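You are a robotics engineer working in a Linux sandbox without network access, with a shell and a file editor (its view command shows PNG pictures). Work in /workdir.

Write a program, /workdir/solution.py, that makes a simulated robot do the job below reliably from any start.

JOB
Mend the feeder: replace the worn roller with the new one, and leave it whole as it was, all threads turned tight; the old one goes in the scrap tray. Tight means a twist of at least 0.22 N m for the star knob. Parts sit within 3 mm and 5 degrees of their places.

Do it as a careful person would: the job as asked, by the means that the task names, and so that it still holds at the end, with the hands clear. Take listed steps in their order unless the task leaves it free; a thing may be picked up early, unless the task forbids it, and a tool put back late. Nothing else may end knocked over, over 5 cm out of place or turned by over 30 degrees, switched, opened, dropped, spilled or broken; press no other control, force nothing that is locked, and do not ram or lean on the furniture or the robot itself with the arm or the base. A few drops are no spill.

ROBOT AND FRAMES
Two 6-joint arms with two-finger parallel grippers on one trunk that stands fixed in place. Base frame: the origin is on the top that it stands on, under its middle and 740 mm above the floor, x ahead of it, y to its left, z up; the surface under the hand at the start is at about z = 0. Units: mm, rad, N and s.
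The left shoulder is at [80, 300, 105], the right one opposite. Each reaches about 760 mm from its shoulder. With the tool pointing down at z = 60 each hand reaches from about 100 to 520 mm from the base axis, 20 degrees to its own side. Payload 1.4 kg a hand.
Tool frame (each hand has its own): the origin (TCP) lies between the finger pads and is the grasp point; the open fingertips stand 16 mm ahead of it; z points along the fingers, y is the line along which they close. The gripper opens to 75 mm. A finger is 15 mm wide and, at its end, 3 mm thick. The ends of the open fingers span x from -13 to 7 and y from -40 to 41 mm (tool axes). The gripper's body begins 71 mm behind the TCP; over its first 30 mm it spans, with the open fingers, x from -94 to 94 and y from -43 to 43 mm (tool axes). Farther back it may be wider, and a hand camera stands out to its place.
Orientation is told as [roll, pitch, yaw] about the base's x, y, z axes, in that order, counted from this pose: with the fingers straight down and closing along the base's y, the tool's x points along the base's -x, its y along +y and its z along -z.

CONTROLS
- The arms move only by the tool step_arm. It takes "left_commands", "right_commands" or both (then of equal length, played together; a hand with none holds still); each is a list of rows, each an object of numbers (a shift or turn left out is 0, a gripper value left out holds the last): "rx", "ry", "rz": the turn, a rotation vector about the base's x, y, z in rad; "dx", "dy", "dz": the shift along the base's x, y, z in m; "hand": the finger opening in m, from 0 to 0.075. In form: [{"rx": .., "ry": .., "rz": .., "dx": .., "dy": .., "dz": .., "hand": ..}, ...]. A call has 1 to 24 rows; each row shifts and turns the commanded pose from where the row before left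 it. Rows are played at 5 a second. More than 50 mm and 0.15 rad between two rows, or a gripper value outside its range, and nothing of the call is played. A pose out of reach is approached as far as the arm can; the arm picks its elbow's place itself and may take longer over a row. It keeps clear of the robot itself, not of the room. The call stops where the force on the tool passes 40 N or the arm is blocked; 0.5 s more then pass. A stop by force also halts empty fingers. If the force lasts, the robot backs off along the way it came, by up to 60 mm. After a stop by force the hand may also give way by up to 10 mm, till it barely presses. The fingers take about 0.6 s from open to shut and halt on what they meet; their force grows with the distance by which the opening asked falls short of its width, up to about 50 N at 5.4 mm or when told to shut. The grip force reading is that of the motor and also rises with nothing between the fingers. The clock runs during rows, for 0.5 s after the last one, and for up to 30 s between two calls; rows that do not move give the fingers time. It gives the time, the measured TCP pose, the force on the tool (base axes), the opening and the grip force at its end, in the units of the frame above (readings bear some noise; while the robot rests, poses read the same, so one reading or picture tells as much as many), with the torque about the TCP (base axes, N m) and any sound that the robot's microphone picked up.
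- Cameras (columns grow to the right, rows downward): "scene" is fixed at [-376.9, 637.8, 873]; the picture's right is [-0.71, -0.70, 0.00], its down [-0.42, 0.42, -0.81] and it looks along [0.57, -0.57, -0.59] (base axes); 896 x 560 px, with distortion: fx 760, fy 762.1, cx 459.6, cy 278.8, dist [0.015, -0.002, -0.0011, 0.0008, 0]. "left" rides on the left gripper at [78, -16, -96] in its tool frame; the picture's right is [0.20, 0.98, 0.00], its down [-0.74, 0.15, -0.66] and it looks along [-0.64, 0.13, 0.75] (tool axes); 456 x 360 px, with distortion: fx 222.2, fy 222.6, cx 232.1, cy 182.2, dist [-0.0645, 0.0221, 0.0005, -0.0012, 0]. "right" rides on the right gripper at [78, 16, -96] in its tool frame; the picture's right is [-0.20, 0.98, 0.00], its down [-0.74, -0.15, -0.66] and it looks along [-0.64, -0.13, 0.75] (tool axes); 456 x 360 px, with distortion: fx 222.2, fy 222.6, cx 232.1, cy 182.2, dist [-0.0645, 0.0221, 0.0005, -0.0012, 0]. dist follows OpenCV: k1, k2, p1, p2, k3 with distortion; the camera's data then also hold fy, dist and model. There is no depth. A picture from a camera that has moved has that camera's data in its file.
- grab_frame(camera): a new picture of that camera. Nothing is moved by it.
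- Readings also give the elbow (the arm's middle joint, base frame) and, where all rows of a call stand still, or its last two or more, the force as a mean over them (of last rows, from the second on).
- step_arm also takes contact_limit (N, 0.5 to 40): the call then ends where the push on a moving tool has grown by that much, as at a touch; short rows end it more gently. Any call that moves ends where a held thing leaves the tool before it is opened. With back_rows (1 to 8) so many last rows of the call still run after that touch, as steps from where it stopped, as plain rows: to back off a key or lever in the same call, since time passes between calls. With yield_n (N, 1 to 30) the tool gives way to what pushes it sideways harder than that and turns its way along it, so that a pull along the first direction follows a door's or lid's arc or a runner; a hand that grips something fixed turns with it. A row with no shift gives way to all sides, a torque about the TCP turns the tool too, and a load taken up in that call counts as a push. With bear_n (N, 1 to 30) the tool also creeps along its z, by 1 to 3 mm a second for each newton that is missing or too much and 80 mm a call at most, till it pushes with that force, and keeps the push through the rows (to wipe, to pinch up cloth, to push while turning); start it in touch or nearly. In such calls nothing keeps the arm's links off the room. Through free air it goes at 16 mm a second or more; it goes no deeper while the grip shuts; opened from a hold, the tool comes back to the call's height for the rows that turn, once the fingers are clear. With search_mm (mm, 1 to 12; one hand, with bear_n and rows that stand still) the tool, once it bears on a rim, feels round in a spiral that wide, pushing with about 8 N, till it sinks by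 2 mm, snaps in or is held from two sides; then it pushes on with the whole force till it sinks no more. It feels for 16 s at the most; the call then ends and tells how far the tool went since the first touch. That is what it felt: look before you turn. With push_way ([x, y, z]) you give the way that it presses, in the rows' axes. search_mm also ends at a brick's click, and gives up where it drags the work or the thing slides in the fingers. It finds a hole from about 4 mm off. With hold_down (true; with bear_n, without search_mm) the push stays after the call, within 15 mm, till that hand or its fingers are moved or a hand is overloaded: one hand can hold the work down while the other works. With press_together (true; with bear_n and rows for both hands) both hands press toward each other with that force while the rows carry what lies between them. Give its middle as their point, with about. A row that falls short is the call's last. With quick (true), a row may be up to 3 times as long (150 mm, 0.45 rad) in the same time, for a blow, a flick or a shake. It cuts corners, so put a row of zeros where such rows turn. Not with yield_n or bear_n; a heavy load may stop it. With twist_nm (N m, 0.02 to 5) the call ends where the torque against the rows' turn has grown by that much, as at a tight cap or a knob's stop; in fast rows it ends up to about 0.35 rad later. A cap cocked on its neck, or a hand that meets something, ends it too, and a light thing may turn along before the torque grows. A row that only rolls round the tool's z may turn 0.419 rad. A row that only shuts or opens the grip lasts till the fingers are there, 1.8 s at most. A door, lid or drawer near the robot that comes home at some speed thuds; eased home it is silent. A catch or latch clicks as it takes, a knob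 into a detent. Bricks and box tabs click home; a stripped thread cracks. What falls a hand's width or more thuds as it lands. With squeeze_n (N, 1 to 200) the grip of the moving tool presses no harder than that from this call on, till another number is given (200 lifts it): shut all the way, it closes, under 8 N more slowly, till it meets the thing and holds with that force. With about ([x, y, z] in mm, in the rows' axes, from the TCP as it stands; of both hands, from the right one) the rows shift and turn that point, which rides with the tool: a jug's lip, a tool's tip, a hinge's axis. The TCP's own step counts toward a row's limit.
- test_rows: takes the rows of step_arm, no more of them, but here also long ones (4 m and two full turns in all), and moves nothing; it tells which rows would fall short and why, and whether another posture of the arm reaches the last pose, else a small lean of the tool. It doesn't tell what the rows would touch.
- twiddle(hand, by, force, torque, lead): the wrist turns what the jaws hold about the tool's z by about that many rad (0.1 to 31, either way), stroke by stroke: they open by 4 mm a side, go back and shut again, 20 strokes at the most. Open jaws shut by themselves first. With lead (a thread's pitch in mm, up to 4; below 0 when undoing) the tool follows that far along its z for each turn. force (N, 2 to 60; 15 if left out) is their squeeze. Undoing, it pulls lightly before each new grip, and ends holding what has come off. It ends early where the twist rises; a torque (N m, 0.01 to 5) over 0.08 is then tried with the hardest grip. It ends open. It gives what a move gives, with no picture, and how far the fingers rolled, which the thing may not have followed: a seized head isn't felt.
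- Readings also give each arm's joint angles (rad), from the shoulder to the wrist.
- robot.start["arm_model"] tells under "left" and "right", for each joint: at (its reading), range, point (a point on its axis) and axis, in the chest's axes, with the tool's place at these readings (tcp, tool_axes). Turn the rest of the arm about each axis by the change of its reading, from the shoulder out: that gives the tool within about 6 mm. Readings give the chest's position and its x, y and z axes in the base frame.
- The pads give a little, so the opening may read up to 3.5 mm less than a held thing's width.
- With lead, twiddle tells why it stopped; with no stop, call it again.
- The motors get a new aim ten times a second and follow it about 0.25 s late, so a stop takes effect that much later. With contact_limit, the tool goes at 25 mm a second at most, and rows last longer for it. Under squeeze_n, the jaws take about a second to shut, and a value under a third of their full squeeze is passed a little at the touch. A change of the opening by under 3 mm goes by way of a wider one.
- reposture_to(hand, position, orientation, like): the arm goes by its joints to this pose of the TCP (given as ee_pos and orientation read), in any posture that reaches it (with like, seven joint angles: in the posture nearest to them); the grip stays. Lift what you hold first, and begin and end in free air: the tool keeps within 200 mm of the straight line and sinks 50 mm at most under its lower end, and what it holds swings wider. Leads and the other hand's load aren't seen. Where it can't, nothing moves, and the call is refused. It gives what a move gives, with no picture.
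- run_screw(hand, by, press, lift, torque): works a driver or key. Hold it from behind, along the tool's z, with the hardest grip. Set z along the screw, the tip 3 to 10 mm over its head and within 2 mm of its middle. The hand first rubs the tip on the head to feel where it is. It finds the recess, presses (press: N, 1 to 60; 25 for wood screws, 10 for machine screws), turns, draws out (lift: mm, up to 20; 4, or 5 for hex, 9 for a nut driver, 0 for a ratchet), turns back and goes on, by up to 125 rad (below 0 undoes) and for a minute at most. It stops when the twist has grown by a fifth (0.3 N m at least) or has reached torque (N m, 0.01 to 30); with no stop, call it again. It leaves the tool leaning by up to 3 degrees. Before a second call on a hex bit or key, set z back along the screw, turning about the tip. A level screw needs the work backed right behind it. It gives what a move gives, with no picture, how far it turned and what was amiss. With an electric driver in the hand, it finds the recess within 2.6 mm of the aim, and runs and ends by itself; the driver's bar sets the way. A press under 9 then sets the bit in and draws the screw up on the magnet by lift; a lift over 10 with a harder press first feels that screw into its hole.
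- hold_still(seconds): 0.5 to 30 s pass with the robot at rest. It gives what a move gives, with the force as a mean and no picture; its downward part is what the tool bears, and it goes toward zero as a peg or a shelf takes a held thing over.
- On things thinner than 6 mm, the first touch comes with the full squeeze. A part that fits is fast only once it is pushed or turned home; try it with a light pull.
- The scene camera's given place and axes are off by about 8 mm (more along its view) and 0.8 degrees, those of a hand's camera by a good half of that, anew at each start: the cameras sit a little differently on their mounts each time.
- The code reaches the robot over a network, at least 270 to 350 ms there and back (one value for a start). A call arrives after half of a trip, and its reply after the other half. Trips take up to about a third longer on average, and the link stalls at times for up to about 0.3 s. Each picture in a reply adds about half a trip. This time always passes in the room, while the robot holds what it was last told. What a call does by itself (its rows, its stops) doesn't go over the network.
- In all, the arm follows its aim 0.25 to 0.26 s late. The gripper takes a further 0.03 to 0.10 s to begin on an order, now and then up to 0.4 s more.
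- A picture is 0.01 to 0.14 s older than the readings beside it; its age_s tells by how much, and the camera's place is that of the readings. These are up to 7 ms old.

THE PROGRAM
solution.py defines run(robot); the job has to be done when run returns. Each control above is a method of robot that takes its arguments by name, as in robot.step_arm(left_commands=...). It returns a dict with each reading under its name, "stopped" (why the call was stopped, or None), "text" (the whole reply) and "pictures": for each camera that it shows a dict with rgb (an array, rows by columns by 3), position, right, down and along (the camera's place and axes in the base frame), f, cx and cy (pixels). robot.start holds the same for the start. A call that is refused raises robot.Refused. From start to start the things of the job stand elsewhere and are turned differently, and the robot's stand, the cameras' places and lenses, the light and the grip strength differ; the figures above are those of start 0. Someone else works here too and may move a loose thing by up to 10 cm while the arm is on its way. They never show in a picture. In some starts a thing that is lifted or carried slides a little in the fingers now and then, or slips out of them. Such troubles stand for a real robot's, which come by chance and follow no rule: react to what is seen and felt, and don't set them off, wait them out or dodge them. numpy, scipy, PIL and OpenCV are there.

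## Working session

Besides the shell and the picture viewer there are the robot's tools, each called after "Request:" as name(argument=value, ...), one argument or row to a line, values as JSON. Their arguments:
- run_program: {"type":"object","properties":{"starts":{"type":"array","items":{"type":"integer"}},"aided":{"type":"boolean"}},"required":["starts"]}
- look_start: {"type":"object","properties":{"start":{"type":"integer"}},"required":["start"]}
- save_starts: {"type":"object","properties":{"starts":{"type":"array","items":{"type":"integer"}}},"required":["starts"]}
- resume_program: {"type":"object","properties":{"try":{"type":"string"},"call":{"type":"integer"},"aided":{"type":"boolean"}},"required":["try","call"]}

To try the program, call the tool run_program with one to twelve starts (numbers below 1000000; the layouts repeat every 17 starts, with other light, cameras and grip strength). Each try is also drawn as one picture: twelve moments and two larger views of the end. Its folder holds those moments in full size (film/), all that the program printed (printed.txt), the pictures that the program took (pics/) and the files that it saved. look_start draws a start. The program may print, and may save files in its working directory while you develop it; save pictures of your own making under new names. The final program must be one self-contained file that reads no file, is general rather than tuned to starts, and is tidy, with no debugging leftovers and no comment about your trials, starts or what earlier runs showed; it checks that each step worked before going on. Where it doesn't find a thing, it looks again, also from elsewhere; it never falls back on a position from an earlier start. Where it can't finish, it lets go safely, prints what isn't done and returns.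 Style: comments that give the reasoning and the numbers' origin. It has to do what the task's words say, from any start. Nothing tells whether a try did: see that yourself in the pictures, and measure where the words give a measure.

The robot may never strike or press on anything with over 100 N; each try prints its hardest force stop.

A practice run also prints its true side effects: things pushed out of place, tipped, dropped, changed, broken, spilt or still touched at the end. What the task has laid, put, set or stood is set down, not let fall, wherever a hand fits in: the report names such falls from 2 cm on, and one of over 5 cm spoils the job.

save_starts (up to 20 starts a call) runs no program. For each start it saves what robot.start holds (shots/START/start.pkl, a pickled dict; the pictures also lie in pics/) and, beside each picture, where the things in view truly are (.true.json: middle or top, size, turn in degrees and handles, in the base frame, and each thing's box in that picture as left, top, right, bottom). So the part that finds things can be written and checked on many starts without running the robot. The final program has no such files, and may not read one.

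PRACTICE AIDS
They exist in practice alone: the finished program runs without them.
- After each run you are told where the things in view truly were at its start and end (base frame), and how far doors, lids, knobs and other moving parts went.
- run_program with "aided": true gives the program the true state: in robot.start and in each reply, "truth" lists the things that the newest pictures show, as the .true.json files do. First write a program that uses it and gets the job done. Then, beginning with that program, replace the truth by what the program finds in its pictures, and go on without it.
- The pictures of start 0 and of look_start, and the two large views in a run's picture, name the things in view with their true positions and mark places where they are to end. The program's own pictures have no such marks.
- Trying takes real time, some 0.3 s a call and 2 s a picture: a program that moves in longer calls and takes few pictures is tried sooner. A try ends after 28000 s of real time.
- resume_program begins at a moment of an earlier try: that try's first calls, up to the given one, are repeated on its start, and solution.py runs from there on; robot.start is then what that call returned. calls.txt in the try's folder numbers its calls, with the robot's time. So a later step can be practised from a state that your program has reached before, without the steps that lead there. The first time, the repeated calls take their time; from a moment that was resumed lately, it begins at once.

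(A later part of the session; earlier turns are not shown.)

```bash
cd /workdir; cat dev/parts/50_arm.py dev/parts/60_bench.py
```

```text
# ---------------------------------------------------------------- one arm

class Trouble(Exception):
    """A step that did not work."""


class Arm:
    """Moves one arm in true coordinates. Its readings are off by degrees, mostly through offsets in
    the wrist's joints; a Kalman filter learns these from pictures of the feeder."""

    # Spread of the filter's unknowns: joints 1 and 4 to 6 (rad), shift (mm) and tilt (rad) of the
    # arm's foot, shift and turn of the tool, sag of joints 2 to 4, and a rest that holds only nearby.
    SPREAD = np.array([0.015, 0.035, 0.03, 0.055] + [16, 16, 1.5] + [0.012] * 2 + [0.8] * 3 + [0.004] * 3
                      + [0.005] * 3 + [0.8] * 3 + [0.004] * 3)

    # How far each joint's friction lets it trail the command (rad), measured on small moves.
    PLAY = np.array([2.5, 8.5, 7.5, 3.3, 3, 3.3]) / 1000

    def __init__(self, link, side):
        self.link, self.side = link, side
        start = link.reading
        self.chain = Chain(start["arm_model"][side], np.array(start["chest position"]))
        self.foot = self.chain.points[0] * [1, 1, 0]
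        self.mount = inv(self.read()) @ View(start["pictures"][side]).given
        self.start_rates = self.chain.rates(self.chain.rest)[:3, 3:]
        self.errors, self.doubt = np.zeros(len(self.SPREAD)), np.diag(self.SPREAD ** 2)
        self.last_fix = self.read()
        # Where the tool should read, each joint's lead on that, and where the rows so far have put the command.
        self.aim, self.slack, self.command = self.read(), np.zeros(6), self.read()
        self.spare, self.fell_short = 0.012, False      # the way (rad) that the command leaves to each joint
        self.held, self.closed_to = None, None
        self.in_hand = self.taken_as = self.settled_as = None      # its pose in the tool: now, at first, since it last slid
        self.calibrated = False

    def get(self, name):
        return self.link.reading[f"{self.side}_{name}"]

    def read(self):
        return pose(Rotation.from_euler("xyz", self.get("orientation")).as_matrix() @ TOOL_DOWN, self.get("ee_pos"))

    def joints(self):
        return np.array(self.get("joint angles"))[self.chain.used]

    def width(self):
        return self.get("width")

    # -- from readings to the truth and back

    def nearness(self, T):
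        shift, turn = gap(self.last_fix, T)
        return np.exp(-(np.linalg.norm(shift) + 100 * np.linalg.norm(turn)) / 80)

    def error_rates(self, q, nearness):
        """How each unknown shifts and turns the tool (a twist about the TCP) at joint angles q."""
        T, points, axes = self.chain.forward(q)
        J, tcp, none = self.chain.jacobian(T, points, axes), T[:3, 3], np.zeros((3, 3))
        wrist = J[:, 3:] - np.vstack([self.start_rates, none])     # the TCP reads right in the start pose
        tilt = np.vstack([np.cross(np.eye(3)[:2], tcp - points[0]).T, np.eye(3)[:, :2]])
        masses = [(points[1] + points[2]) / 2, (points[2] + points[3]) / 2, (points[5] + tcp) / 2]
        sag = [J[:, k] * sum(np.cross(m - points[k], -UP) @ axes[k] for m in masses[k - 1:]) / 400 for k in (1, 2, 3)]
        return np.column_stack([J[:, 0], wrist, np.eye(6)[:, :3], tilt, np.vstack([T[:3, :3], none]),
                                np.vstack([none, T[:3, :3]]), *sag, np.eye(6) * nearness])

    def true(self):
        return self.as_true(self.read(), self.joints())

    def as_read(self, T):
        """What the arm will read when the tool is truly at T."""
        guess, q = T, None
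        for _ in range(2):
            q = self.chain.solve(guess, q)
            twist = self.error_rates(self.joints() if q is None else q, self.nearness(guess)) @ self.errors
            guess = pose(rot(-twist[3:]) @ T[:3, :3], T[:3, 3] - twist[:3])
        return guess

    def as_true(self, T, q):
        return twist_pose(self.error_rates(q, self.nearness(T)) @ self.errors, T[:3, 3]) @ T

    def settle_doubt(self):
        """Lets the nearby rest fade by the way gone since the last fix; returns the rates here."""
        keep = np.r_[np.ones(len(self.errors) - 6), np.full(6, self.nearness(self.read()))]
        self.errors = self.errors * keep
        self.doubt = self.doubt * np.outer(keep, keep) + np.diag((1 - keep ** 2) * self.SPREAD ** 2)
        self.doubt[-6:, -6:] += np.diag([0.3] * 3 + [0.001] * 3) ** 2
        self.last_fix = self.read()
        return self.error_rates(self.joints(), 1.0)

    def learn(self, rates, twist, info):
        """Takes in that a picture, with this information, moved the tool by this twist from true()."""
        before = rates @ self.doubt @ rates.T
        self.errors = self.errors + self.doubt @ rates.T @ np.linalg.solve(before, twist)
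        gain = self.doubt @ rates.T @ np.linalg.solve(np.eye(6) + info @ before, info)
        self.doubt = self.doubt - gain @ rates @ self.doubt
        self.doubt = (self.doubt + self.doubt.T) / 2

    def doubt_feeder(self, T, turn):
        """Allows for a feeder that is turned from T by about this much: to the arm, that is a turn of
        its first joint and a shift of its foot."""
        way = np.zeros(len(self.errors))
        way[0], way[4:6] = self.chain.axes[0, 2], np.cross(UP, self.foot - T[:3, 3])[:2]
        self.doubt = self.doubt + turn ** 2 * np.outer(way, way)

    def shed_error(self):
        """Drops the errors of the first joint and the foot's place, which are truly the feeder's, and
        gives the motion that this makes of all that the arm has measured."""
        error = twist_pose(np.r_[self.errors[4:6], 0, self.chain.axes[0] * self.errors[0]], self.foot)
        self.errors[[0, 4, 5]] = 0
        return inv(error)

    # -- reach

    def heading(self, place):
        return np.arctan2(place[1] - self.foot[1], place[0] - self.foot[0])

    def distance(self, place):
        return np.linalg.norm((np.asarray(place) - self.foot)[..., :2], axis=-1)

    def around(self, heading, distance, z):
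        return self.foot + [distance * np.cos(heading), distance * np.sin(heading), z]

    def reaches(self, T, room=0.04, spare=0.0):
        """Whether a true pose is in reach (with a spare lean), with room left for later corrections."""
        return self.chain.room(self.chain.solve(self.leaned(self.as_read(T), spare))) > room

    def leaned(self, T, angle, pivot=None):
        """The pose with the fingers leaned away from the arm's foot, which gains reach and height.
        It turns about the pivot (tool frame), or about the TCP."""
        axis = np.cross(unit((T[:3, 3] - self.foot) * [1, 1, 0]), UP)
        return twist_pose(np.r_[0, 0, 0, axis * angle], T[:3, 3] if pivot is None else apply(T, pivot)) @ T

    def least_lean(self, T, room=0.02, pivot=None, most=0.7):
        """The least outward lean at which a pose (as read) leaves each joint this much room, with
        the joint angles there; (inf, None) where no lean up to the most helps."""
        low, high = 0.0, np.inf
        for angle in [a for a in (0.0, 0.05, 0.15, 0.3, 0.5) if a < most] + [most]:
            q = self.chain.solve(self.leaned(T, angle, pivot))
            if self.chain.room(q) >= room:
                high = angle
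                break
            low = angle
        if high > most:
            return np.inf, None
        while high - low > 0.008:
            middle = (low + high) / 2
            trial = self.chain.solve(self.leaned(T, middle, pivot), q)
            low, high, q = (low, middle, trial) if self.chain.room(trial) >= room else (middle, high, q)
        return high, q

    # -- moving

    def play(self, rows, **options):
        """Plays rows of (shift in mm, turn, opening in mm or None)."""
        commands = []
        for shift, turn, width in rows:
            self.command = pose(rot(turn) @ self.command[:3, :3], self.command[:3, 3] + shift)
            commands.append(dict(zip(("dx", "dy", "dz", "rx", "ry", "rz"), map(float, np.r_[shift / 1000, turn]))))
            if width is not None:
                commands[-1]["hand"] = float(np.clip(width, 0, 75)) / 1000
        for first in range(0, len(commands), 24):
            reply = self.link.call("step_arm", **{f"{self.side}_commands": commands[first:first + 24]}, **options)
            self.fell_short = "out of reach" in reply["text"]
            self.spare += 0.015 * self.fell_short
            if reply["stopped"] or self.fell_short:
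                self.aim, self.slack, self.command = self.read(), np.zeros(6), self.read()
                return False
        return True

    def drive(self, steps, **options):
        """Goes on from the last command through steps of (pose as read, opening), a row each where
        the row limits allow. Each joint is led by its play in the way that it moves."""
        pivot = self.in_hand[:3, 3] if self.held else None
        longest = 3.0 if options.get("quick") else 1.0
        aim, slack, rows = self.aim, self.slack, []
        command = twist_pose(self.chain.rates(self.joints()) @ slack, aim[:3, 3]) @ aim
        # Sag and friction keep the true command up to 10 mm off that; it is the one that must stay in reach.
        lead, lead_turn = gap(command, self.command)

        def commanded(T):
            return pose(rot(lead_turn) @ T[:3, :3], T[:3, 3] + lead)

        before = self.chain.solve(commanded(aim), self.joints())
        for aim, width in steps:
            lean, q = self.least_lean(commanded(aim), self.spare, pivot)
            if q is None:
                raise Trouble(f"the {self.side} arm cannot reach {np.round(aim[:3, 3])}")
            aim = self.leaned(aim, lean, pivot)
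            moved = q - (q if before is None else before)
            slack, before = np.where(np.abs(moved) > 0.0015, np.sign(moved) * self.PLAY, slack), q
            goal = twist_pose(self.chain.rates(q) @ slack, aim[:3, 3]) @ aim
            shift, turn = gap(command, goal)
            count = int(np.ceil(max(np.linalg.norm(shift) / 48, np.linalg.norm(turn) / 0.146, 1e-6) / longest))
            rows += [(shift / count, turn / count, width)] * count
            command = goal
        self.aim, self.slack = aim, slack
        return self.play(rows, **options)

    def anchor(self):
        """In free air the tool is where it has been told to be: this takes up sag and load."""
        self.aim = self.read()

    def line(self, start, goal, pace):
        """Steps along a straight line between two poses (as read), at most pace mm each."""
        shift, turn = gap(start, goal)
        count = int(np.ceil(max(np.linalg.norm(shift) / pace, np.linalg.norm(turn) / 0.12, 1e-6)))
        return [(pose(rot(turn * k / count) @ start[:3, :3], start[:3, 3] + shift * k / count), None)
                for k in range(1, count + 1)]

    def move(self, T, pace=20.0, **options):
        """Straight to a true pose, from free air."""
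        self.anchor()
        return self.press(T, pace, **options)

    def press(self, T, pace=5.0, **options):
        """The same from the last command, so that the way that a contact holds back is not added again."""
        return self.drive(self.line(self.aim, self.as_read(T), pace), **options)

    def grip(self, width, **options):
        return self.play([(np.zeros(3), np.zeros(3), width)], **options)

    def hold(self, part, in_hand, width):
        self.held, self.closed_to, part.state = part, width, "held"
        self.in_hand = self.taken_as = self.settled_as = in_hand

    def items(self, T=None):
        """The gripper and what it holds, as they stand now or with the tool at T."""
        T = self.true() if T is None else T
        held = [Item("held", self.held.solids, T @ self.in_hand)] if self.held else []
        return gripper_items(T, self.width()) + held

    def skin(self, width):
        """Points all over the gripper (tool frame), with its camera: a 20 mm cube, just behind the lens, on a stalk."""
        camera = apply(self.mount, [0, 0, -10])
        return np.vstack([BODY_SKIN, camera + BALL * 0.45, np.linspace([16, 0, -98], camera + 8 * UP, 8)]
                         + [FINGER_SKIN[side] + [0, side * width / 2, 0] for side in (-1, 1)])

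    def links(self):
        """The arm from its foot to its wrist, and its camera, for what it hides or could be taken for."""
        _, joints, axes = self.chain.forward(self.joints())
        bend = unit(np.cross(axes[2], joints[3] - joints[2]))
        ends = np.vstack([self.foot, joints[1:3], joints[2] + 60 * bend * np.sign(bend[2]), joints[3:]])      # the forearm is cranked
        limbs = [Solid(np.vstack([a + BALL, b + BALL]), "black") for a, b in zip(ends, ends[1:])]
        limbs.append(Solid((self.true() @ self.mount)[:3, 3] + BALL / 2, "black"))
        return [Item("robot", limbs, np.eye(4)), Item("robot", FOOT_PLATE, pose(None, self.foot))]


class Link:
    """The robot, with its newest reading and the bench's colour in each camera."""

    def __init__(self, robot):
        self.robot, self.reading, self.bench = robot, robot.start, {}

    def call(self, control, **arguments):
        try:
            reply = getattr(self.robot, control)(**arguments)
        except self.robot.Refused as refusal:
            raise Trouble(f"{control} was refused: {refusal}") from None
        if "left_ee_pos" in reply:
            self.reading = reply
        return reply

    def view(self, camera, picture=None):
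        view = View(picture or self.call("grab_frame", camera=camera)["pictures"][camera])
        raw = log_colour(view.rgb)
        bench = bench_colour(view, raw)
        if bench is not None:
            self.bench[camera] = bench
        view.colour = (raw - self.bench.get(camera, np.array([4.8, 0.18, -0.23]))).astype(np.float32)
        return view


# ---------------------------------------------------------------- what stands where

class Part(Item):
    """A thing of the job. Its state is "seated" (on its shaft or studs), "loose" (at rest at T), "held" or
    "lost". stops are the heights of its underside at which it can stay on its shaft or studs; at the
    last one it meets them."""

    def __init__(self, name, kind, seat=None, stops=(0.0,)):
        super().__init__(name, kind.solids, seat)
        self.kind, self.seat, self.stops, self.entry = kind, seat, stops, stops[-1]
        self.state = "lost" if seat is None else "seated"
        self.fallen = False      # from a slip till a hand has set it down again

    def middle(self):
        return apply(self.T, self.kind.middle)

    def standing(self):
        return tilt_of(self.T) < 0.3

    def home(self):
        return self.state == "seated" and abs(self.T[2, 3] - self.seat[2, 3]) < 2.5

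    def perches(self):
        """The poses in which it may have dropped back onto its shaft or studs."""
        turns = np.array([0, 1, -1]) * KNOB.period / 3 if self.kind is KNOB else [0.0]
        return [upright(np.r_[self.seat[:2, 3], z], yaw_of(self.seat) + turn) for z in self.stops for turn in turns]


class Bench:
    """The known things, and maps of the bench top: where it has been seen bare, and how high things are."""

    CELL, CORNER = 3.0, np.array([-150.0, -810.0])
    GRID = np.dstack([*np.meshgrid(np.arange(300) * CELL - 150, np.arange(540) * CELL - 810), np.zeros((540, 300))])

    def __init__(self, feet):
        # The arms' feet and the post between them, 45 mm in radius, with some room around them.
        self.robot = np.min([np.linalg.norm(self.GRID - at, axis=2) for at in feet + [np.zeros(3)]], axis=0) < 55
        self.frame, self.bar, self.rollers, self.collars, self.knobs, self.parts = None, None, [], [], [], []
        self.bare, self.once_bare = np.zeros((2,) + self.GRID.shape[:2], bool)
        self.met = []      # tool poses on the way to which the hand met something

    def set_feeder(self, T):
        """Takes the feeder to stand at T, whole."""
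        self.frame = Item("feeder", FRAME, T)
        self.rollers = [Part("roller", ROLLER, T @ seat, ROLLER_STOPS) for seat in ROLLER_SEATS]
        self.collars = [Part("collar", COLLAR, T @ seat, (COLLAR_SEAT, SHAFT_TOP)) for seat in COLLAR_SEATS]
        self.bar = Part("bar", BAR, T @ BAR_SEATS[0], (BAR_SEAT, SHAFT_TOP, STUD_TOP))
        self.knobs = [Part(f"{side} knob", KNOB, T @ seat, (THREAD_TOP, STUD_TOP))
                      for side, seat in zip(("right", "left"), KNOB_SEATS)]
        self.parts = self.rollers + self.collars + [self.bar] + self.knobs

    def things(self, but=None):
        present = [part for part in self.parts if part.state in ("seated", "loose") and part is not but]
        return present + ([self.frame] if self.frame else [])

    def landmarks(self):
        """What the cameras take their bearings from: the feeder's parts whose outline is exact."""
        return [self.frame] + [p for p in self.parts if p.home() and p.kind in (ROLLER, BAR)]

    def at(self, chart, points):
        index = np.rint((points[..., :2] - self.CORNER) / self.CELL).astype(int)
        return chart[np.clip(index[..., 1], 0, chart.shape[0] - 1), np.clip(index[..., 0], 0, chart.shape[1] - 1)]

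    def note(self, view, close):
        """Marks the bench as bare where a picture shows it so. A close picture also takes the mark
        back where it shows something, 12 mm wide or more, that no known thing accounts for."""
        pixels = view.project(self.GRID)
        shown = view.inside(pixels) & ((self.GRID - view.T[:3, 3]) @ view.T[:3, 2] > 50)
        plain = np.zeros(shown.shape, np.float32)
        plain[shown] = suits(sample(view.colour, pixels[shown]), "bench")
        coarse, shape = cells(view, 6)
        covered = widen((cast(view, self.things() + view.robot, coarse)[1] >= 0).reshape(shape), 1)
        shown[shown] = sample(covered.astype(np.float32), (pixels[shown] + 0.5) / 6 - 0.5) < 0.3
        self.bare |= shown & (cv2.medianBlur(plain, 5) > 0.4)
        self.once_bare |= self.bare
        if close:
            strange = shown & (plain < 0.03) & (np.linalg.norm(self.GRID - view.T[:3, 3], axis=2) < 300)
            self.bare &= cv2.morphologyEx(strange.astype(np.uint8), cv2.MORPH_OPEN, np.ones((4, 4))) == 0

    def behind(self):
        """The far side of the feeder, where the leaflet stands."""
        return apply(inv(self.frame.T), self.GRID)[..., 0] > 50

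    def tops(self, but=None):
        """For each cell, the height of the known things."""
        top = np.zeros(self.bare.shape, np.float32)
        shapes = [apply(item.T, solid.points) for item in self.things(but) for solid in item.solids]
        for points in sorted(shapes, key=lambda points: points[:, 2].max()):
            outline_cells = cv2.convexHull(np.rint((points[:, :2] - self.CORNER) / self.CELL).astype(np.int32))
            cv2.fillConvexPoly(top, outline_cells, float(points[:, 2].max()))
        return top

    def bears(self, tops, kind, T):
        """Whether a thing could rest at T: on what is under it, and with its core sunk into nothing."""
        points, middle = apply(T, kind.skin), apply(T, kind.middle)
        under = self.at(tops, middle + 0.6 * (points - middle))
        return abs(under.max() - points[:, 2].min()) < 3.5

    def heights(self, but=None, margin=3.0):
        """For each cell, the height to stay above."""
        top = self.tops(but)
        if self.frame:
            # Whatever hides the bench on the far side is taken to rise as steeply as a leaflet on its stand.
            unknown = self.behind() & ~self.once_bare & (top == 0)
            top = np.maximum(top, 2 * self.CELL * cv2.distanceTransform(unknown.astype(np.uint8), cv2.DIST_L2, 3) - 30)
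        size = 2 * int(round(margin / self.CELL)) + 1
        return np.where(self.robot, 500, cv2.dilate(top, cv2.getStructuringElement(cv2.MORPH_ELLIPSE, (size, size))))

    def clearance(self, heights, points):
        return (points[:, 2] - self.at(heights, points)).min()

    def elbow_room(self, part):
        """For each cell, how far it is to the nearest place that is not free for the part."""
        free = self.bare & (self.heights(part, 0) == 0)
        return self.CELL * cv2.distanceTransform(free.astype(np.uint8), cv2.DIST_L2, 5)

    def fits(self, room, kind, places, yaw, gap=28.0):
        """Whether a part may stand at the places, with a gap around it for the open fingers."""
        half = (kind.size[0] - kind.size[1]) / 2
        spine = np.linspace(-half, half, 13)[:, None] * [np.cos(yaw), np.sin(yaw), 0]
        return self.at(room, places[..., None, :] + spine).min(-1) >= kind.size[1] / 2 + gap

    def spots(self, part, arms):
        """Free places (place, yaw) for a part within easy reach of the arms, the nearest first."""
        room, places = self.elbow_room(part), self.GRID[::5, ::5][~self.behind()[::5, ::5]]
        far = np.array([arm.distance(places) for arm in arms])
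        keep = (far.min(0) > 170) & (far.max(0) < 430)
        for met in self.met:
            keep &= np.linalg.norm((places - met[:3, 3])[:, :2], axis=1) > 45
        places, far = places[keep], far.max(0)[keep]
        cost = np.linalg.norm((places - part.middle())[:, :2], axis=1) + 1.5 * np.maximum(far - 330, 0)
        found = []
        for turn in np.radians([0, 30, -30, 60, -60, 90]) if part.kind is BAR else [0.0]:
            yaw = yaw_of(part.T) + turn
            fitting = np.flatnonzero(self.fits(room, part.kind, places, yaw))
            found += [(cost[k] + 100 * abs(turn), places[k], yaw) for k in fitting]
        chosen = []
        for _, place, yaw in sorted(found, key=lambda entry: entry[0]):
            if all(np.linalg.norm(place - other) > 40 or yaw != turned_to for other, turned_to in chosen):
                chosen.append((place, yaw))
                if len(chosen) == 12:
                    break
        return chosen

    def route(self, arm, goal, width):
        """Steps that lead straight up, around the arm's foot and to a place above the goal, no higher
        than it takes to clear everything by 12 mm. A loose roller may stand anywhere, unseen."""
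        start, heights = arm.true(), np.maximum(self.heights(margin=12), ROLLER.size[2])
        body = arm.skin(max(arm.width(), width or 0))
        pivot = arm.in_hand[:3, 3] if arm.held else None
        if arm.held:
            body = np.vstack([body, apply(arm.in_hand, arm.held.kind.skin)])
        ends, tilts = [], []
        for T in (start, goal):
            heading = arm.heading(T[:3, 3])
            ends.append([heading, arm.distance(T[:3, 3]), T[2, 3], wrap(yaw_of(T) - heading)])
            tilts.append(rot(-yaw_of(T) * UP) @ T[:3, :3])
        change, tilt = np.subtract(ends[1], ends[0]), rotvec(tilts[1] @ tilts[0].T)
        way = np.hypot(change[0] * max(ends[0][1], ends[1][1]), change[1])
        count = int(max(way / 28, (abs(change[0] + change[3]) + np.linalg.norm(tilt)) / 0.135)) + 1
        path = []
        for share in np.linspace(0, 1, count + 1):
            heading, distance, z, roll = ends[0] + share * change
            T = pose(rot((heading + roll) * UP) @ rot(share * tilt) @ tilts[0], arm.around(heading, distance, z))
            for _ in range(8):
                lean = arm.least_lean(arm.as_read(T), pivot=pivot)[0]
                if lean == np.inf:
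                    return None
                lack = 12 - self.clearance(heights, apply(arm.leaned(T, lean, pivot), body))
                if lack < 2:
                    break
                # What is too high to get over is the robot itself, and that is passed farther out.
                T = shifted(T, lack * UP if lack < 150 else arm.around(heading, 12, 0) - arm.foot)
            path.append(T)
        levels = np.array([T[2, 3] for T in path])
        path = [arm.as_read(shifted(T, (levels[max(k - 1, 0):k + 2].max() - T[2, 3]) * UP)) for k, T in enumerate(path)]
        # The tool trails its command, so it waits a row at the top before it goes sideways.
        return arm.line(arm.read(), path[0], 20) + [(T, width) for T in path]
```

```bash
cd /workdir; cat dev/parts/70_scout.py
```

```text
# ---------------------------------------------------------------- moving about and looking

# Scores of a guess at a part's pose: right ones reach 0.4 to 0.9 in close pictures, wrong ones stay under 0.2.
SURE, LIKELY = 0.28, 0.1


class Scout:
    """Both arms and all cameras. Places count from the feeder: each camera is fitted to its outline."""

    def __init__(self, robot):
        self.link = Link(robot)
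        self.arms = [Arm(self.link, side) for side in ("left", "right")]
        self.bench = Bench([arm.foot for arm in self.arms])
        self.first_views = {name: self.link.view(name, picture) for name, picture in robot.start["pictures"].items()}
        self.first_views["scene"].robot = self.own_parts()
        self.feeder_in_scene = None      # its place as the scene camera has it
        self.working = None

    # -- moving

    def travel(self, arm, goal, width=None):
        """Goes to a place above the goal. One arm works at a time; the other waits off to its side."""
        if self.working not in (None, arm):
            self.rest(self.working)
        self.working = arm
        for _ in range(3):
            steps = self.bench.route(arm, goal, width)
            if steps is None:
                raise Trouble(f"the {arm.side} hand has no clear way to {np.round(goal[:3, 3])}")
            arm.anchor()
            if arm.drive(steps):
                return
            self.check_grip(arm)
            if not arm.fell_short:
                break
        raise Trouble(f"the {arm.side} hand was stopped on its way")

    def rest(self, arm):
        heading = np.sign(arm.foot[1])
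        self.travel(arm, tool_pose(arm.around(heading, 220, 175), heading))
        self.working = None

    def gaze(self, arm, place, swing=0.0, height=175):
        """Puts the hand's camera where it sees a place in the part of its picture that the fingers leave free."""
        heading, distance = arm.heading(place), arm.distance(place)
        swing = np.copysign(max(abs(swing), min((200 - distance) / 70, 1.4)), swing)      # near the foot: from the side
        radius = np.clip(distance - 30 * np.cos(swing), 170, 350 + max(175 - height, 0))
        lean = np.clip(np.arctan2(distance - radius - 30, height + 65), 0, 0.6)
        self.travel(arm, arm.leaned(tool_pose(arm.around(heading, radius, height), heading + swing), lean),
                    None if arm.held else 75)

    # -- pictures

    def own_parts(self):
        return [item for arm in self.arms for item in arm.items() + arm.links()] + [POST]

    def scene(self):
        view = self.link.view("scene")
        view.robot = self.own_parts()
        return self.trued(view)

    def trued(self, view):
        """Shifts the scene camera by the error with which it sees the feeder."""
        if self.feeder_in_scene is not None:
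            view.T = shifted(view.given, self.bench.frame.T[:3, 3] - self.feeder_in_scene)
        return view

    def look(self, arm, rough=False):
        """A picture from the hand, which also corrects what is known of the hand and of its load.
        view.fixed tells whether the feeder was made out in it."""
        view = self.link.view(arm.side)
        self.check_grip(arm)
        view.fixed = self.bench.frame is not None and self.take_bearings(arm, view, rough)
        view.T = arm.true() @ arm.mount
        if arm.held:
            self.fit_held(arm, view)
        view.robot = self.own_parts()
        if arm.calibrated:
            self.bench.note(view, close=True)
        return view

    def take_bearings(self, arm, view, rough):
        rates = arm.settle_doubt()
        tool, spread, landmarks = arm.true(), rates @ arm.doubt @ rates.T, self.bench.landmarks()
        pivot, start = tool[:3, 3], np.zeros(6)

        def place_camera(twist):
            view.T = twist_pose(twist, pivot) @ tool @ arm.mount
            return self.bench.things() + arm.items(view.T @ inv(arm.mount))

        for _ in range(2 if rough else 0):
            # The apparent turn is shared out between a shift and a turn by how doubtful each of them is.
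            turn = rough_turn(view, landmarks, place_camera(start), 80)
            sight = self.bench.frame.T[:3, 3] + 50 * UP - view.T[:3, 3]
            across = np.cross(sight, np.eye(3)).T / (sight @ sight)
            effect = np.hstack([across, np.eye(3) + across @ np.cross(np.eye(3), view.T[:3, 3] - pivot).T])
            start = start + spread @ effect.T @ np.linalg.solve(effect @ spread @ effect.T, turn)
        for reaches in [(10, 8, 6, 4, 3, 2, 2)] if rough else [(5, 3, 2, 2), (10, 7, 5, 3, 2, 2)]:
            fit = align(view, landmarks, place_camera(start), pivot, spread, reaches, start, camera=True)
            fixed = fit.share > 0.55 and fit.count > 30
            if fixed:
                arm.learn(rates, twist_of(view.T @ inv(tool @ arm.mount), pivot), fit.info)
            if fixed or fit.count < 10:
                break
        return fixed

    def check_grip(self, arm):
        """The jaws are told to shut, so they close on whatever leaves them."""
        part = arm.held
        if part is None:
            return
        part.T = arm.true() @ arm.in_hand
        if arm.width() < arm.closed_to - 6:
            arm.held, part.state, part.fallen = None, "lost", True
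            raise Trouble(f"the {part.name} slipped out of the fingers")

    def fit_held(self, arm, view):
        """Finds how the part lies in the fingers. It can slide in the pads' plane and turn in it."""
        tool, part = arm.true(), arm.held
        others = self.bench.things() + gripper_items(tool, arm.width())
        axes = np.kron(np.eye(2), tool[:3, :3])

        def fitted(start, spread, reaches):
            item = Item("held", part.solids, tool @ twist_pose(start, GRIP_POINT) @ arm.settled_as)
            spread = axes @ np.diag(np.square(spread)) @ axes.T
            fit = align(view, [item], others + [item], apply(tool, GRIP_POINT), spread, reaches, step=1.5)
            return fit, inv(tool) @ item.T

        # The distance from the camera shows only in the outline's size, which glints falsify by 1 %. So
        # the part is kept near where it was, unless the picture plainly says that it has slid.
        fit, in_hand = fitted(np.zeros(6), [0.8, 0.4, 0.45, 0.002, 0.008, 0.01], (6, 4, 3, 2, 2))
        moved = np.linalg.norm(apply(in_hand, part.kind.middle) - apply(arm.settled_as, part.kind.middle))
        if fit.share < 0.6 or moved > 2.2:
            tries = [(fitted(np.array([x, 0, z, 0, turn, 0]), [3, 0.4, 3, 0.002, 0.03, 0.01], (8, 6, 4, 3, 2, 2)), turn)
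                     for x, z in ((0, 0), (-6, 0), (6, 0), (0, 6), (-6, 6), (6, 6), (0, 12)) for turn in (-0.2, 0, 0.2)]
            (slid_fit, slid), _ = max(tries, key=lambda found: found[0][0].count * (1 - abs(found[1])))
            if slid_fit.count >= (fit.count if moved > 2.2 else 1.3 * fit.count + 6) and slid_fit.share > 0.55:
                fit, in_hand, arm.settled_as = slid_fit, slid, slid
        arm.in_hand, part.T = in_hand, tool @ in_hand

    # -- getting to know the place

    def spot_feeder(self, view, levels=(0.0,)):
        T = feeder_in(view, levels)
        if T is not None:
            self.bench.set_feeder(upright(T[:3, 3] * [1, 1, 0], yaw_of(T)))
        return T

    def find_feeder(self):
        """Sends the arms to their sides and looks for the feeder: with the scene camera, else with the hands."""
        for arm in self.arms:
            arm.move(shifted(arm.true(), max(175 - arm.true()[2, 3], 0) * UP))      # the hands start lower than the knobs
            self.rest(arm)
        for view in (self.scene(), self.first_views["scene"]):
            T = self.spot_feeder(view, (0, -30, 30))
            if T is not None:
                self.feeder_in_scene = T[:3, 3]
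                return
        for arm in self.arms:
            for heading in np.radians([0, -35, -70]) * np.sign(arm.foot[1]):
                self.gaze(arm, arm.around(heading, 320, 0))
                if self.spot_feeder(self.look(arm)) is not None:
                    return
        raise Trouble("the feeder was not found")

    def calibrate(self, arm):
        """Fits the hand's camera to its fingers, then the arm's errors to the feeder, seen from three sides."""
        shots = [(self.first_views[arm.side], 75.0)]
        for swing in (0.0, 0.8, -0.8):
            for width in (30, 75):
                arm.grip(width)
                shots.append((self.link.view(arm.side), arm.width()))
            mount, share = fit_mount(shots, arm.mount, arm.side == "right")
            if share > 0.5:
                break
            self.gaze(arm, self.bench.frame.T[:3, 3], swing)      # another background for the black fingers
        arm.mount, views = mount, []
        for y, swing in ((0, 0.0), (70, 0.8), (-70, -0.8), (-70, 0.4), (70, -0.4), (0, 0.0), (0, 0.6), (0, -0.6)):
            self.gaze(arm, apply(self.bench.frame.T, [0, y, 0]), swing)
            view = self.look(arm, rough=len(views) < 1)
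            if not view.fixed and not views and not any(other.calibrated for other in self.arms):
                self.spot_feeder(view)      # it is not where it seemed to be from afar
            views += [view] if view.fixed else []
            if len(views) == 3:
                break
        if not views:
            raise Trouble(f"the {arm.side} hand's camera does not make out the feeder")
        arm.calibrated = True
        return views

    # -- the loose things

    def weigh(self, part, T, views, shift):
        """Fits a guess to the pictures. Gives how well their colours and edges bear it out, and the fitted
        pose. A wrong height shows in the second picture, since the guess may no longer shift there."""
        item, scores = Item(part.name, part.solids, T), []
        for view in views:
            others = self.bench.things(part) + view.robot
            fit = refine(view, item, others, (10, 7, 5, 3, 2, 2) if shift > 2 else (4, 3, 2), shift, 0.7)
            sight, match = judge(view, part.kind, item.T, others)
            scores.append(match * np.sqrt(fit.share * fit.least) if sight > 0.12 else 0.1)
            shift = min(shift, 1.5) if sight > 0.12 else shift
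        return np.mean(scores), item.T

    def locate(self, part, views, least):
        """Whether the pictures show the part, wherever it has got to; if so, notes it there. One that has
        slipped may be back on its shaft, on the plate or the bar, or in the tray."""
        bench, kind, last = self.bench, part.kind, None if part.T is None else part.kind.footing(part.T) * [1, 1, 0]
        levels = [0.0] + [TRAY_FLOOR] * (part.fallen or kind is WORN) + [PLATE_TOP, KNOB_SEAT] * part.fallen
        tops, found = bench.tops(part), [(*self.weigh(part, T, views, 0.7), T) for T in part.perches()] if part.fallen else []
        for view in views:
            others = bench.things(part) + view.robot
            for place in patches(view, kind, others, levels, last):
                if place[2] == 0 or abs(bench.at(tops, place) - place[2]) < 3.5:
                    found += [(*self.weigh(part, T, views, 5.0), None) for T in guesses(view, kind, others, place, 0.25)
                              if last is None or bench.bears(tops, kind, T)]

        def belief(guess):
            """The leaflet's drawings look like the parts, so it counts against a guess to be far from the last place."""
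            far = 0 if last is None else min(max(np.linalg.norm(guess[1][:2, 3] - last[:2]) - 100, 0) / 1200, 0.25)
            return guess[0] - 0.03 * (tilt_of(guess[1]) > 0.3) - far

        if not found or belief(max(found, key=belief)) < least:
            return False
        _, T, perch = max(found, key=belief)
        if perch is not None and np.isclose(perch[2, 3], part.seat[2, 3]):
            T = perch
        if kind is BAR and T[:3, 0] @ part.T[:3, 0] < 0:
            T = T @ upright((0, 0, 0), np.pi)
        part.T, part.state = T, "loose" if perch is None or kind is KNOB else "seated"
        return True

    def inspect(self, part):
        """Only close pictures from two sides tell for sure how a part lies, and on what."""
        arm = min(self.arms, key=lambda arm: abs(arm.distance(part.middle()) - 300) + 100 * (arm is not self.working))
        if not arm.calibrated:
            self.calibrate(arm)
        place, views = part.middle(), []
        for swing in (0.8, -0.8):
            self.gaze(arm, place, swing, min(place[2] + 75 + part.kind.size[0], 175))
            views.append(self.look(arm))
        return self.locate(part, views, SURE)

    def lookouts(self, last):
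        """Pictures of ever more of the bench: around the last place first, and now and then the scene's."""
        if self.working and last is not None:
            self.gaze(self.working, last)
            yield self.look(self.working)
        last = self.bench.frame.T[:3, 3] if last is None else last
        stations = [(arm, arm.around(heading, distance, 0)) for arm in self.arms
                    for heading in np.radians([-75, -50, -25, 0, 25, 50, 75]) for distance in (150, 360)]
        stations.sort(key=lambda station: np.linalg.norm(station[1] - last) + 150 * (station[0] is not self.working))
        for count, (arm, place) in enumerate(stations):
            if count % 4 == 0:
                yield self.scene()
            if not arm.calibrated:
                self.calibrate(arm)
            self.gaze(arm, place, 0.01 * (-1) ** (count // 2))
            yield self.look(arm)

    def search(self, part, views=()):
        """Finds a part that is lost or has not been seen yet, in the pictures at hand or in new ones. At the
        start a plain sighting will do: the hand looks again before it grips."""
        last = part.T
        if last is None and any(self.locate(part, [view], SURE) and part.standing() for view in views):
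            return
        part.T, part.state = last, "lost"
        for view in chain(views, self.lookouts(None if last is None else part.middle())):
            if self.locate(part, [view], LIKELY) and self.inspect(part):
                return
            part.T, part.state = last, "lost"
        raise Trouble(f"the {part.name} was not found")

    def track(self, part, view):
        """Corrects a loose part's place by a close picture. False if it had to be searched for."""
        score, T = self.weigh(part, part.T, [view], 5.0)
        if score > SURE:
            part.T = T
        else:
            self.search(part, [view])
        return score > SURE
```

```bash
cd /workdir; cat dev/parts/80_handle.py
```

```text
# ---------------------------------------------------------------- picking and placing

ANY_YAW = np.radians(np.arange(0, 360, 15))
GENTLY = {"contact_limit": 20}      # N; the joints' friction alone reads as up to 15
SLANTS = (0.78, 0.68, 0.35, 0.0, -0.3, -0.48, -0.58)      # beyond these leans the gripper's body meets the bench


class Target:
    """Where a part is to rest: the place, the yaws allowed, and the height up to which a shaft guides it.
    With lean, it is let go at whatever tilt it has when the tool leans by that much."""

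    def __init__(self, place, yaws=ANY_YAW, guided=0.0, lean=None):
        self.place, self.yaws, self.guided, self.lean = place, yaws, guided, lean

    def poses(self, kind, hold):
        """The part's poses there, when the tool has this pose in the part's frame."""
        T = np.eye(4) if self.lean is None else kind.grounded(tool_pose((0, 0, 0), 0, self.lean) @ inv(hold))
        return [upright(self.place, yaw) @ T for yaw in self.yaws]


def seat_of(part):
    return Target(part.seat[:3, 3], [yaw_of(part.seat)] if part.kind is BAR else ANY_YAW, guided=part.entry + 4)


def hold_on(kind, turn, lean, back=0.0):
    """The tool's pose in a part's frame: turned about the part's axis, leaned, and drawn back."""
    return tool_pose([0, 0, kind.grip_height], turn, lean) @ pose(None, -GRIP_POINT - back * UP)


def opening_for(kind, hold):
    """The part's width between the fingers, and 9 mm on either side."""
    return min(np.ptp(kind.skin @ hold[:3, 1]) + 18, 75)


def outcome(kind, hold, lean):
    """The tilt that a part drops to when it is let go with the tool at a lean, plus the angle that it drops by."""
    tilt = tilt_of(tool_pose((0, 0, 0), 0, lean) @ inv(hold))
    tilt = tilt if kind is KNOB else min(tilt, np.pi - tilt)      # the other parts' ends are alike
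    rest = min(kind.tilts, key=lambda rest: abs(rest - tilt))
    return rest + abs(rest - tilt)


class Handler(Scout):
    """Plans grips that suit both ends of a move, and carries parts."""

    # -- planning

    def best_pair(self, arm, kind, pairs, heights, guided, ahead):
        """Of (part's pose, hold) pairs, the one within reach and clear of other things at which the
        wrist is rolled the least. The fingers must close on a level line and lean by 47 degrees at most.
        Planning ahead asks for more room, since the grip will not come out just as planned."""
        gap_left, room = (1.5, 0.06) if ahead else (-2.5, 0.025)

        def roll(tool):
            return abs(wrap(yaw_of(tool) - arm.heading(tool[:3, 3])))

        def cost(pair):
            tool = pair[0] @ pair[1]
            return roll(tool) + sum(np.linalg.norm((tool - met)[:2, 3]) < 25 and abs(wrap(yaw_of(tool) - yaw_of(met))) < 0.5
                                    for met in self.bench.met) * np.pi

        for T, hold in sorted(pairs, key=cost):
            tool = T @ hold
            if (tool[2, 2] < -0.68 and abs(tool[2, 1]) < 0.2 and roll(tool) < 2.0 and arm.distance(T[:3, 3]) < 640
                    and self.bench.clearance(heights, apply(tool, arm.skin(opening_for(kind, hold)))) > gap_left
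                    and all(arm.reaches(shifted(tool, rise * UP), room) for rise in {0, max(guided - T[2, 3], 0)})):
                return T, hold
        return None

    def resting_pose(self, arm, part, hold, target, heights, ahead=False):
        pairs = [(T, hold) for T in target.poses(part.kind, hold)]
        pair = self.best_pair(arm, part.kind, pairs, heights, target.guided, ahead)
        return pair and pair[0]

    def plan(self, part, targets_for, arms, leans=None):
        """An arm and a hold that serve both where a standing part is and at one of that arm's targets."""
        kind, leans = part.kind, leans or (0, 0.09, 0.17, 0.26, 0.35, 0.45)      # a lean gains height
        guided = part.entry + 4 if part.state == "seated" else 0.0
        arms = sorted(arms, key=lambda arm: arm.distance(part.middle()))
        targets = {arm: targets_for(arm) for arm in arms}
        # A change of hands is worth it where it saves two steps of lean.
        options = sorted([(k + 1.5 * (arm is not self.working), arm, lean, back) for arm in arms
                          for k, lean in enumerate(leans) for back in (0, 3)], key=lambda option: option[0])
        for heights in (self.bench.heights(part, 6), self.bench.heights(part, 3)):
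            for _, arm, lean, back in options:
                pairs = [(part.T, hold_on(kind, turn, lean, back)) for turn in np.arange(0, 6.28, max(kind.period, ANY_YAW[1]))]
                while pair := self.best_pair(arm, kind, pairs, heights, guided, True):
                    if any(self.resting_pose(arm, part, pair[1], target, heights, True) is not None for target in targets[arm]):
                        return arm, pair[1]
                    pairs = [other for other in pairs if kind is BAR and other[1] is not pair[1]]
        return None

    def plan_awkward(self, part):
        """Any grip that gets a part out of a tight corner to a free place: at a slant, or off the bar's middle.
        A toppled part is let go with the tool leaning the other way. That turns it by up to 78 degrees, and it
        drops onto its end; where there is no room for that, it is laid across the arm's heading for next time."""
        kind, axis, options = part.kind, part.T[:3, 2], []
        if abs(axis[2]) > 0.9:
            yaws = yaw_of(part.T) + np.arange(0, 6.28, max(kind.period, ANY_YAW[1]))
        else:
            yaws = np.arctan2(axis[1], axis[0]) + np.arange(0, 6.28, np.pi if kind is KNOB else np.pi / 2)
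        middle = kind.grip_height * UP if part.standing() else kind.skin.mean(0)
        slants, offsets = (SLANTS[1:5], range(-100, 101, 20)) if kind is BAR else (SLANTS, [0])
        for yaw, slant, offset, back in product(yaws, slants, offsets, (0, 3, 6)):
            tool = tool_pose(apply(part.T, middle + [offset, 0, 0]), yaw, slant) @ pose(None, -GRIP_POINT - back * UP)
            hold = inv(part.T) @ tool
            tilt, last = min((outcome(kind, hold, lean), lean) for lean in SLANTS)
            options.append((tilt + 0.02 * back + 0.05 * abs(slant) + abs(offset) / 200, hold, last))
        spots = {arm: self.bench.spots(part, [arm])[:4] for arm in self.arms}
        for heights in (self.bench.heights(part, 3), self.bench.heights(part, 0)):
            for _, hold, last in sorted(options, key=lambda option: option[0]):
                for arm in sorted(self.arms, key=lambda arm: arm is not self.working):
                    if self.best_pair(arm, kind, [(part.T, hold)], heights, 0.0, True):
                        targets = self.parking(part, [arm]) if part.standing() else self.slanted(arm, spots[arm], [last])
                        if any(self.resting_pose(arm, part, hold, target, heights, True) is not None for target in targets):
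                            return arm, hold
        return None

    @staticmethod
    def slanted(arm, spots, leans):
        """With the wrist rolled by 75 to 90 degrees, both leans are in reach all over the bench."""
        return [Target(place, arm.heading(place) + np.radians([75, -75, 90, -90]), lean=lean) for lean in leans for place, _ in spots]

    def parking(self, part, arms):
        return [Target(place, [yaw, yaw + np.pi] if part.kind is BAR else ANY_YAW)
                for place, yaw in self.bench.spots(part, arms)]

    def fetch(self, part, targets_for, arms=None, leans=None):
        """Gets the part into a hand that can bring it to a target. Where no one grip does that, it is
        first stood up, or handed over on the bench."""
        for arm in self.arms:
            if arm.held:
                self.park(arm)
        for _ in range(8):
            if part.state == "lost":
                self.search(part)
            plan = direct = part.standing() and self.plan(part, targets_for, arms or self.arms, leans)
            plan = (plan or part.standing() and self.plan(part, lambda arm: self.parking(part, self.arms), self.arms)
                    or self.plan_awkward(part))
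            if not plan:
                raise Trouble(f"no hand can get hold of the {part.name}")
            arm, hold = plan
            if not arm.calibrated:
                self.calibrate(arm)      # its reach is known only then
                continue
            self.take(arm, part, hold)
            if direct:
                return arm
            self.park(arm, shared=True)
        raise Trouble(f"no grip on the {part.name} suits where it has to go")

    # -- doing

    def steer(self, arm, goal, within, lever=0.0):
        """Small moves till the tool is at the goal; a turn counts as the way it makes at the lever's end."""
        for _ in range(4):
            shift, turn = gap(arm.true(), goal)
            if np.linalg.norm(shift[:2]) + lever * abs(turn[2]) < within and abs(shift[2]) < 1.5:
                return True
            if not arm.move(goal):
                raise Trouble(f"the {arm.side} hand met something")
        return False

    def lower(self, arm, goal):
        if not arm.move(goal, **GENTLY):
            self.check_grip(arm)
            self.bench.met.append(goal)
            raise Trouble(f"the {arm.side} hand met something on its way down")

    def close_on(self, arm, part, hold):
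        """Shuts the fingers; the pads give, so they read up to 3.5 mm less than the part's width."""
        off = (inv(arm.true()) @ part.T - inv(hold))[:3, 3] * [1, 0, 1]      # the fingers centre it along y
        arm.grip(0)
        width = np.ptp(part.kind.skin @ hold[:3, 1])
        if not -6 < arm.width() - width < 5:
            part.state = "lost" if part.state == "loose" else part.state
            raise Trouble(f"the fingers closed to {arm.width():.0f} mm on the {part.name}")
        arm.hold(part, shifted(inv(hold), off), arm.width())

    def take(self, arm, part, hold):
        self.travel(arm, part.T @ hold, opening_for(part.kind, hold))
        for above in (True, False):
            view = self.look(arm)
            if part.state == "loose" and not self.track(part, view):
                raise Trouble(f"the {part.name} is not where it was")
            if above:
                self.lower(arm, shifted(part.T @ hold, 2 * UP))
        self.steer(arm, part.T @ hold, 1.2, part.kind.size[0] / 2)
        was, state = part.T, part.state
        rise = max(part.entry + 5 - was[2, 3] if state == "seated" else 0, 20)
        self.close_on(arm, part, hold)
        lifted = arm.press(shifted(arm.true(), rise * UP), 15, contact_limit=30)
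        self.check_grip(arm)
        if not lifted or part.T[2, 3] < was[2, 3] + 5:
            arm.press(was @ inv(arm.in_hand), **GENTLY)
            self.release(arm, "seated" if part.kind is KNOB and was[2, 3] > KNOB_SEAT + 4 else state)      # on its thread still
            part.T = was
            raise Trouble(f"the {part.name} is stuck")
        self.look(arm)

    def release(self, arm, state):
        """Takes the push off first, or the open hand would spring down."""
        part, hold = arm.held, inv(arm.in_hand)
        self.check_grip(arm)
        arm.press(arm.true())
        arm.grip(opening_for(part.kind, hold))
        arm.held, part.state = None, state

    def carry(self, arm, targets):
        """Goes above the first target that suits the grip; gives it, and the part's pose there."""
        part, hold = arm.held, inv(arm.in_hand)
        for heights in (self.bench.heights(part, margin) for margin in (12, 6, 3, 0)):
            for target in targets:
                T = self.resting_pose(arm, part, hold, target, heights)
                if T is not None and self.bench.route(arm, T @ hold, None):
                    self.travel(arm, T @ hold)
                    return target, T
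        raise Trouble(f"the {part.name} cannot be brought to its place with this grip")

    def put(self, arm, T):
        """Lowers the part to rest at T. The last 5 mm lie beyond it: they allow for errors of height."""
        part = arm.held
        self.lower(arm, shifted(T, 8 * UP) @ inv(arm.in_hand))
        arm.press(shifted(T, -5 * UP) @ inv(arm.in_hand), **GENTLY)
        self.check_grip(arm)
        if part.T[2, 3] > T[2, 3] + 6:
            self.bench.met.append(T @ inv(arm.in_hand))
            raise Trouble(f"the {part.name} does not come down to rest")
        self.release(arm, "loose")
        part.T, part.fallen = shifted(T, (part.T[:3, 3] - T[:3, 3]) * [1, 1, 0]), False
        self.travel(arm, arm.true())
        if tilt_of(T) > 0.01:
            self.search(part)      # it has dropped to some rest
        else:
            self.track(part, self.look(arm))

    def set_down(self, arm, targets):
        part = arm.held
        for _ in range(3):
            target, T = self.carry(arm, targets)
            self.look(arm)
            if self.bench.fits(self.bench.elbow_room(part), part.kind, target.place, yaw_of(T), gap=8):
                return self.put(arm, T)
            targets = [other for other in targets if np.linalg.norm(other.place - target.place) > 60]
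        raise Trouble(f"there is no free place for the {part.name}")

    def park(self, arm, shared=False):
        """Sets the held part down at a free place; shared prefers one that both arms reach."""
        part, hold = arm.held, inv(arm.in_hand)
        targets = (self.parking(part, self.arms) if shared else []) + self.parking(part, [arm])
        if part.kind is not BAR:
            leans = sorted(SLANTS, key=lambda lean: outcome(part.kind, hold, lean))
            targets += self.slanted(arm, self.bench.spots(part, [arm])[:5], leans)
        self.set_down(arm, targets)

    def line_up(self, arm, T):
        """Holds the part 3 mm over its shaft or stud, till a picture shows it on the axis."""
        part = arm.held
        over = shifted(T, (part.entry + 3 - T[2, 3]) * UP)
        for _ in range(5):
            view = self.look(arm)
            if np.linalg.norm(rotvec(arm.in_hand[:3, :3].T @ arm.taken_as[:3, :3])) > 0.07:
                raise Trouble(f"the {part.name} has turned in the fingers")
            shift, turn = gap(part.T, over)
            miss = np.linalg.norm(shift[:2]) + part.kind.size[0] / 2 * abs(turn[2])
            if view.fixed and miss < 1.2 and abs(shift[2]) < 2:
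                break
            self.steer(arm, over @ inv(arm.in_hand), 0.9, part.kind.size[0] / 2)
        arm.anchor()

    def feel_around(self, arm, T):
        """Pushes toward T along a spiral 3 mm wide, twisting a little for the bar's two ends."""
        steps = []
        for k in range(1, 24):
            twist = np.r_[np.sqrt(k / 23) * 3 * np.array([np.cos(0.9 * k), np.sin(0.9 * k), 0]), 0, 0, 0.012 * np.sin(0.55 * k)]
            steps.append((arm.as_read(twist_pose(twist, T[:3, 3]) @ T @ inv(arm.in_hand)), None))
        arm.drive(steps + [(arm.as_read(T @ inv(arm.in_hand)), None)])

    def push_to(self, arm, T, z, beyond):
        """Pushes the part down its axis to a height, feeling around if it stops short. The arm is a
        spring of 0.8 N/mm, so the way beyond sets the force."""
        goal = shifted(T, (z - beyond - T[2, 3]) * UP)
        arm.press(goal @ inv(arm.in_hand), **GENTLY)
        self.check_grip(arm)
        if arm.held.T[2, 3] > z + 2.5:
            self.feel_around(arm, shifted(T, (max(z - beyond, arm.held.T[2, 3] - 10) - T[2, 3]) * UP))
            arm.press(goal @ inv(arm.in_hand), **GENTLY)
            self.check_grip(arm)
        return arm.held.T[2, 3] <= z + 2.5

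    def insert(self, arm):
        """Slides the held part down its shaft or studs onto its seat, and lets go of it there."""
        part = arm.held
        _, T = self.carry(arm, [seat_of(part)])
        for _ in range(3):
            self.line_up(arm, T)
            if self.push_to(arm, T, part.entry - 6, 2) and self.push_to(arm, T, T[2, 3], 6):
                self.release(arm, "seated")
                part.T, part.fallen = T, False
                return
            arm.press(shifted(T, (part.entry + 6 - T[2, 3]) * UP) @ inv(arm.in_hand), 15, contact_limit=30)
        raise Trouble(f"the {part.name} does not go onto its seat")
```

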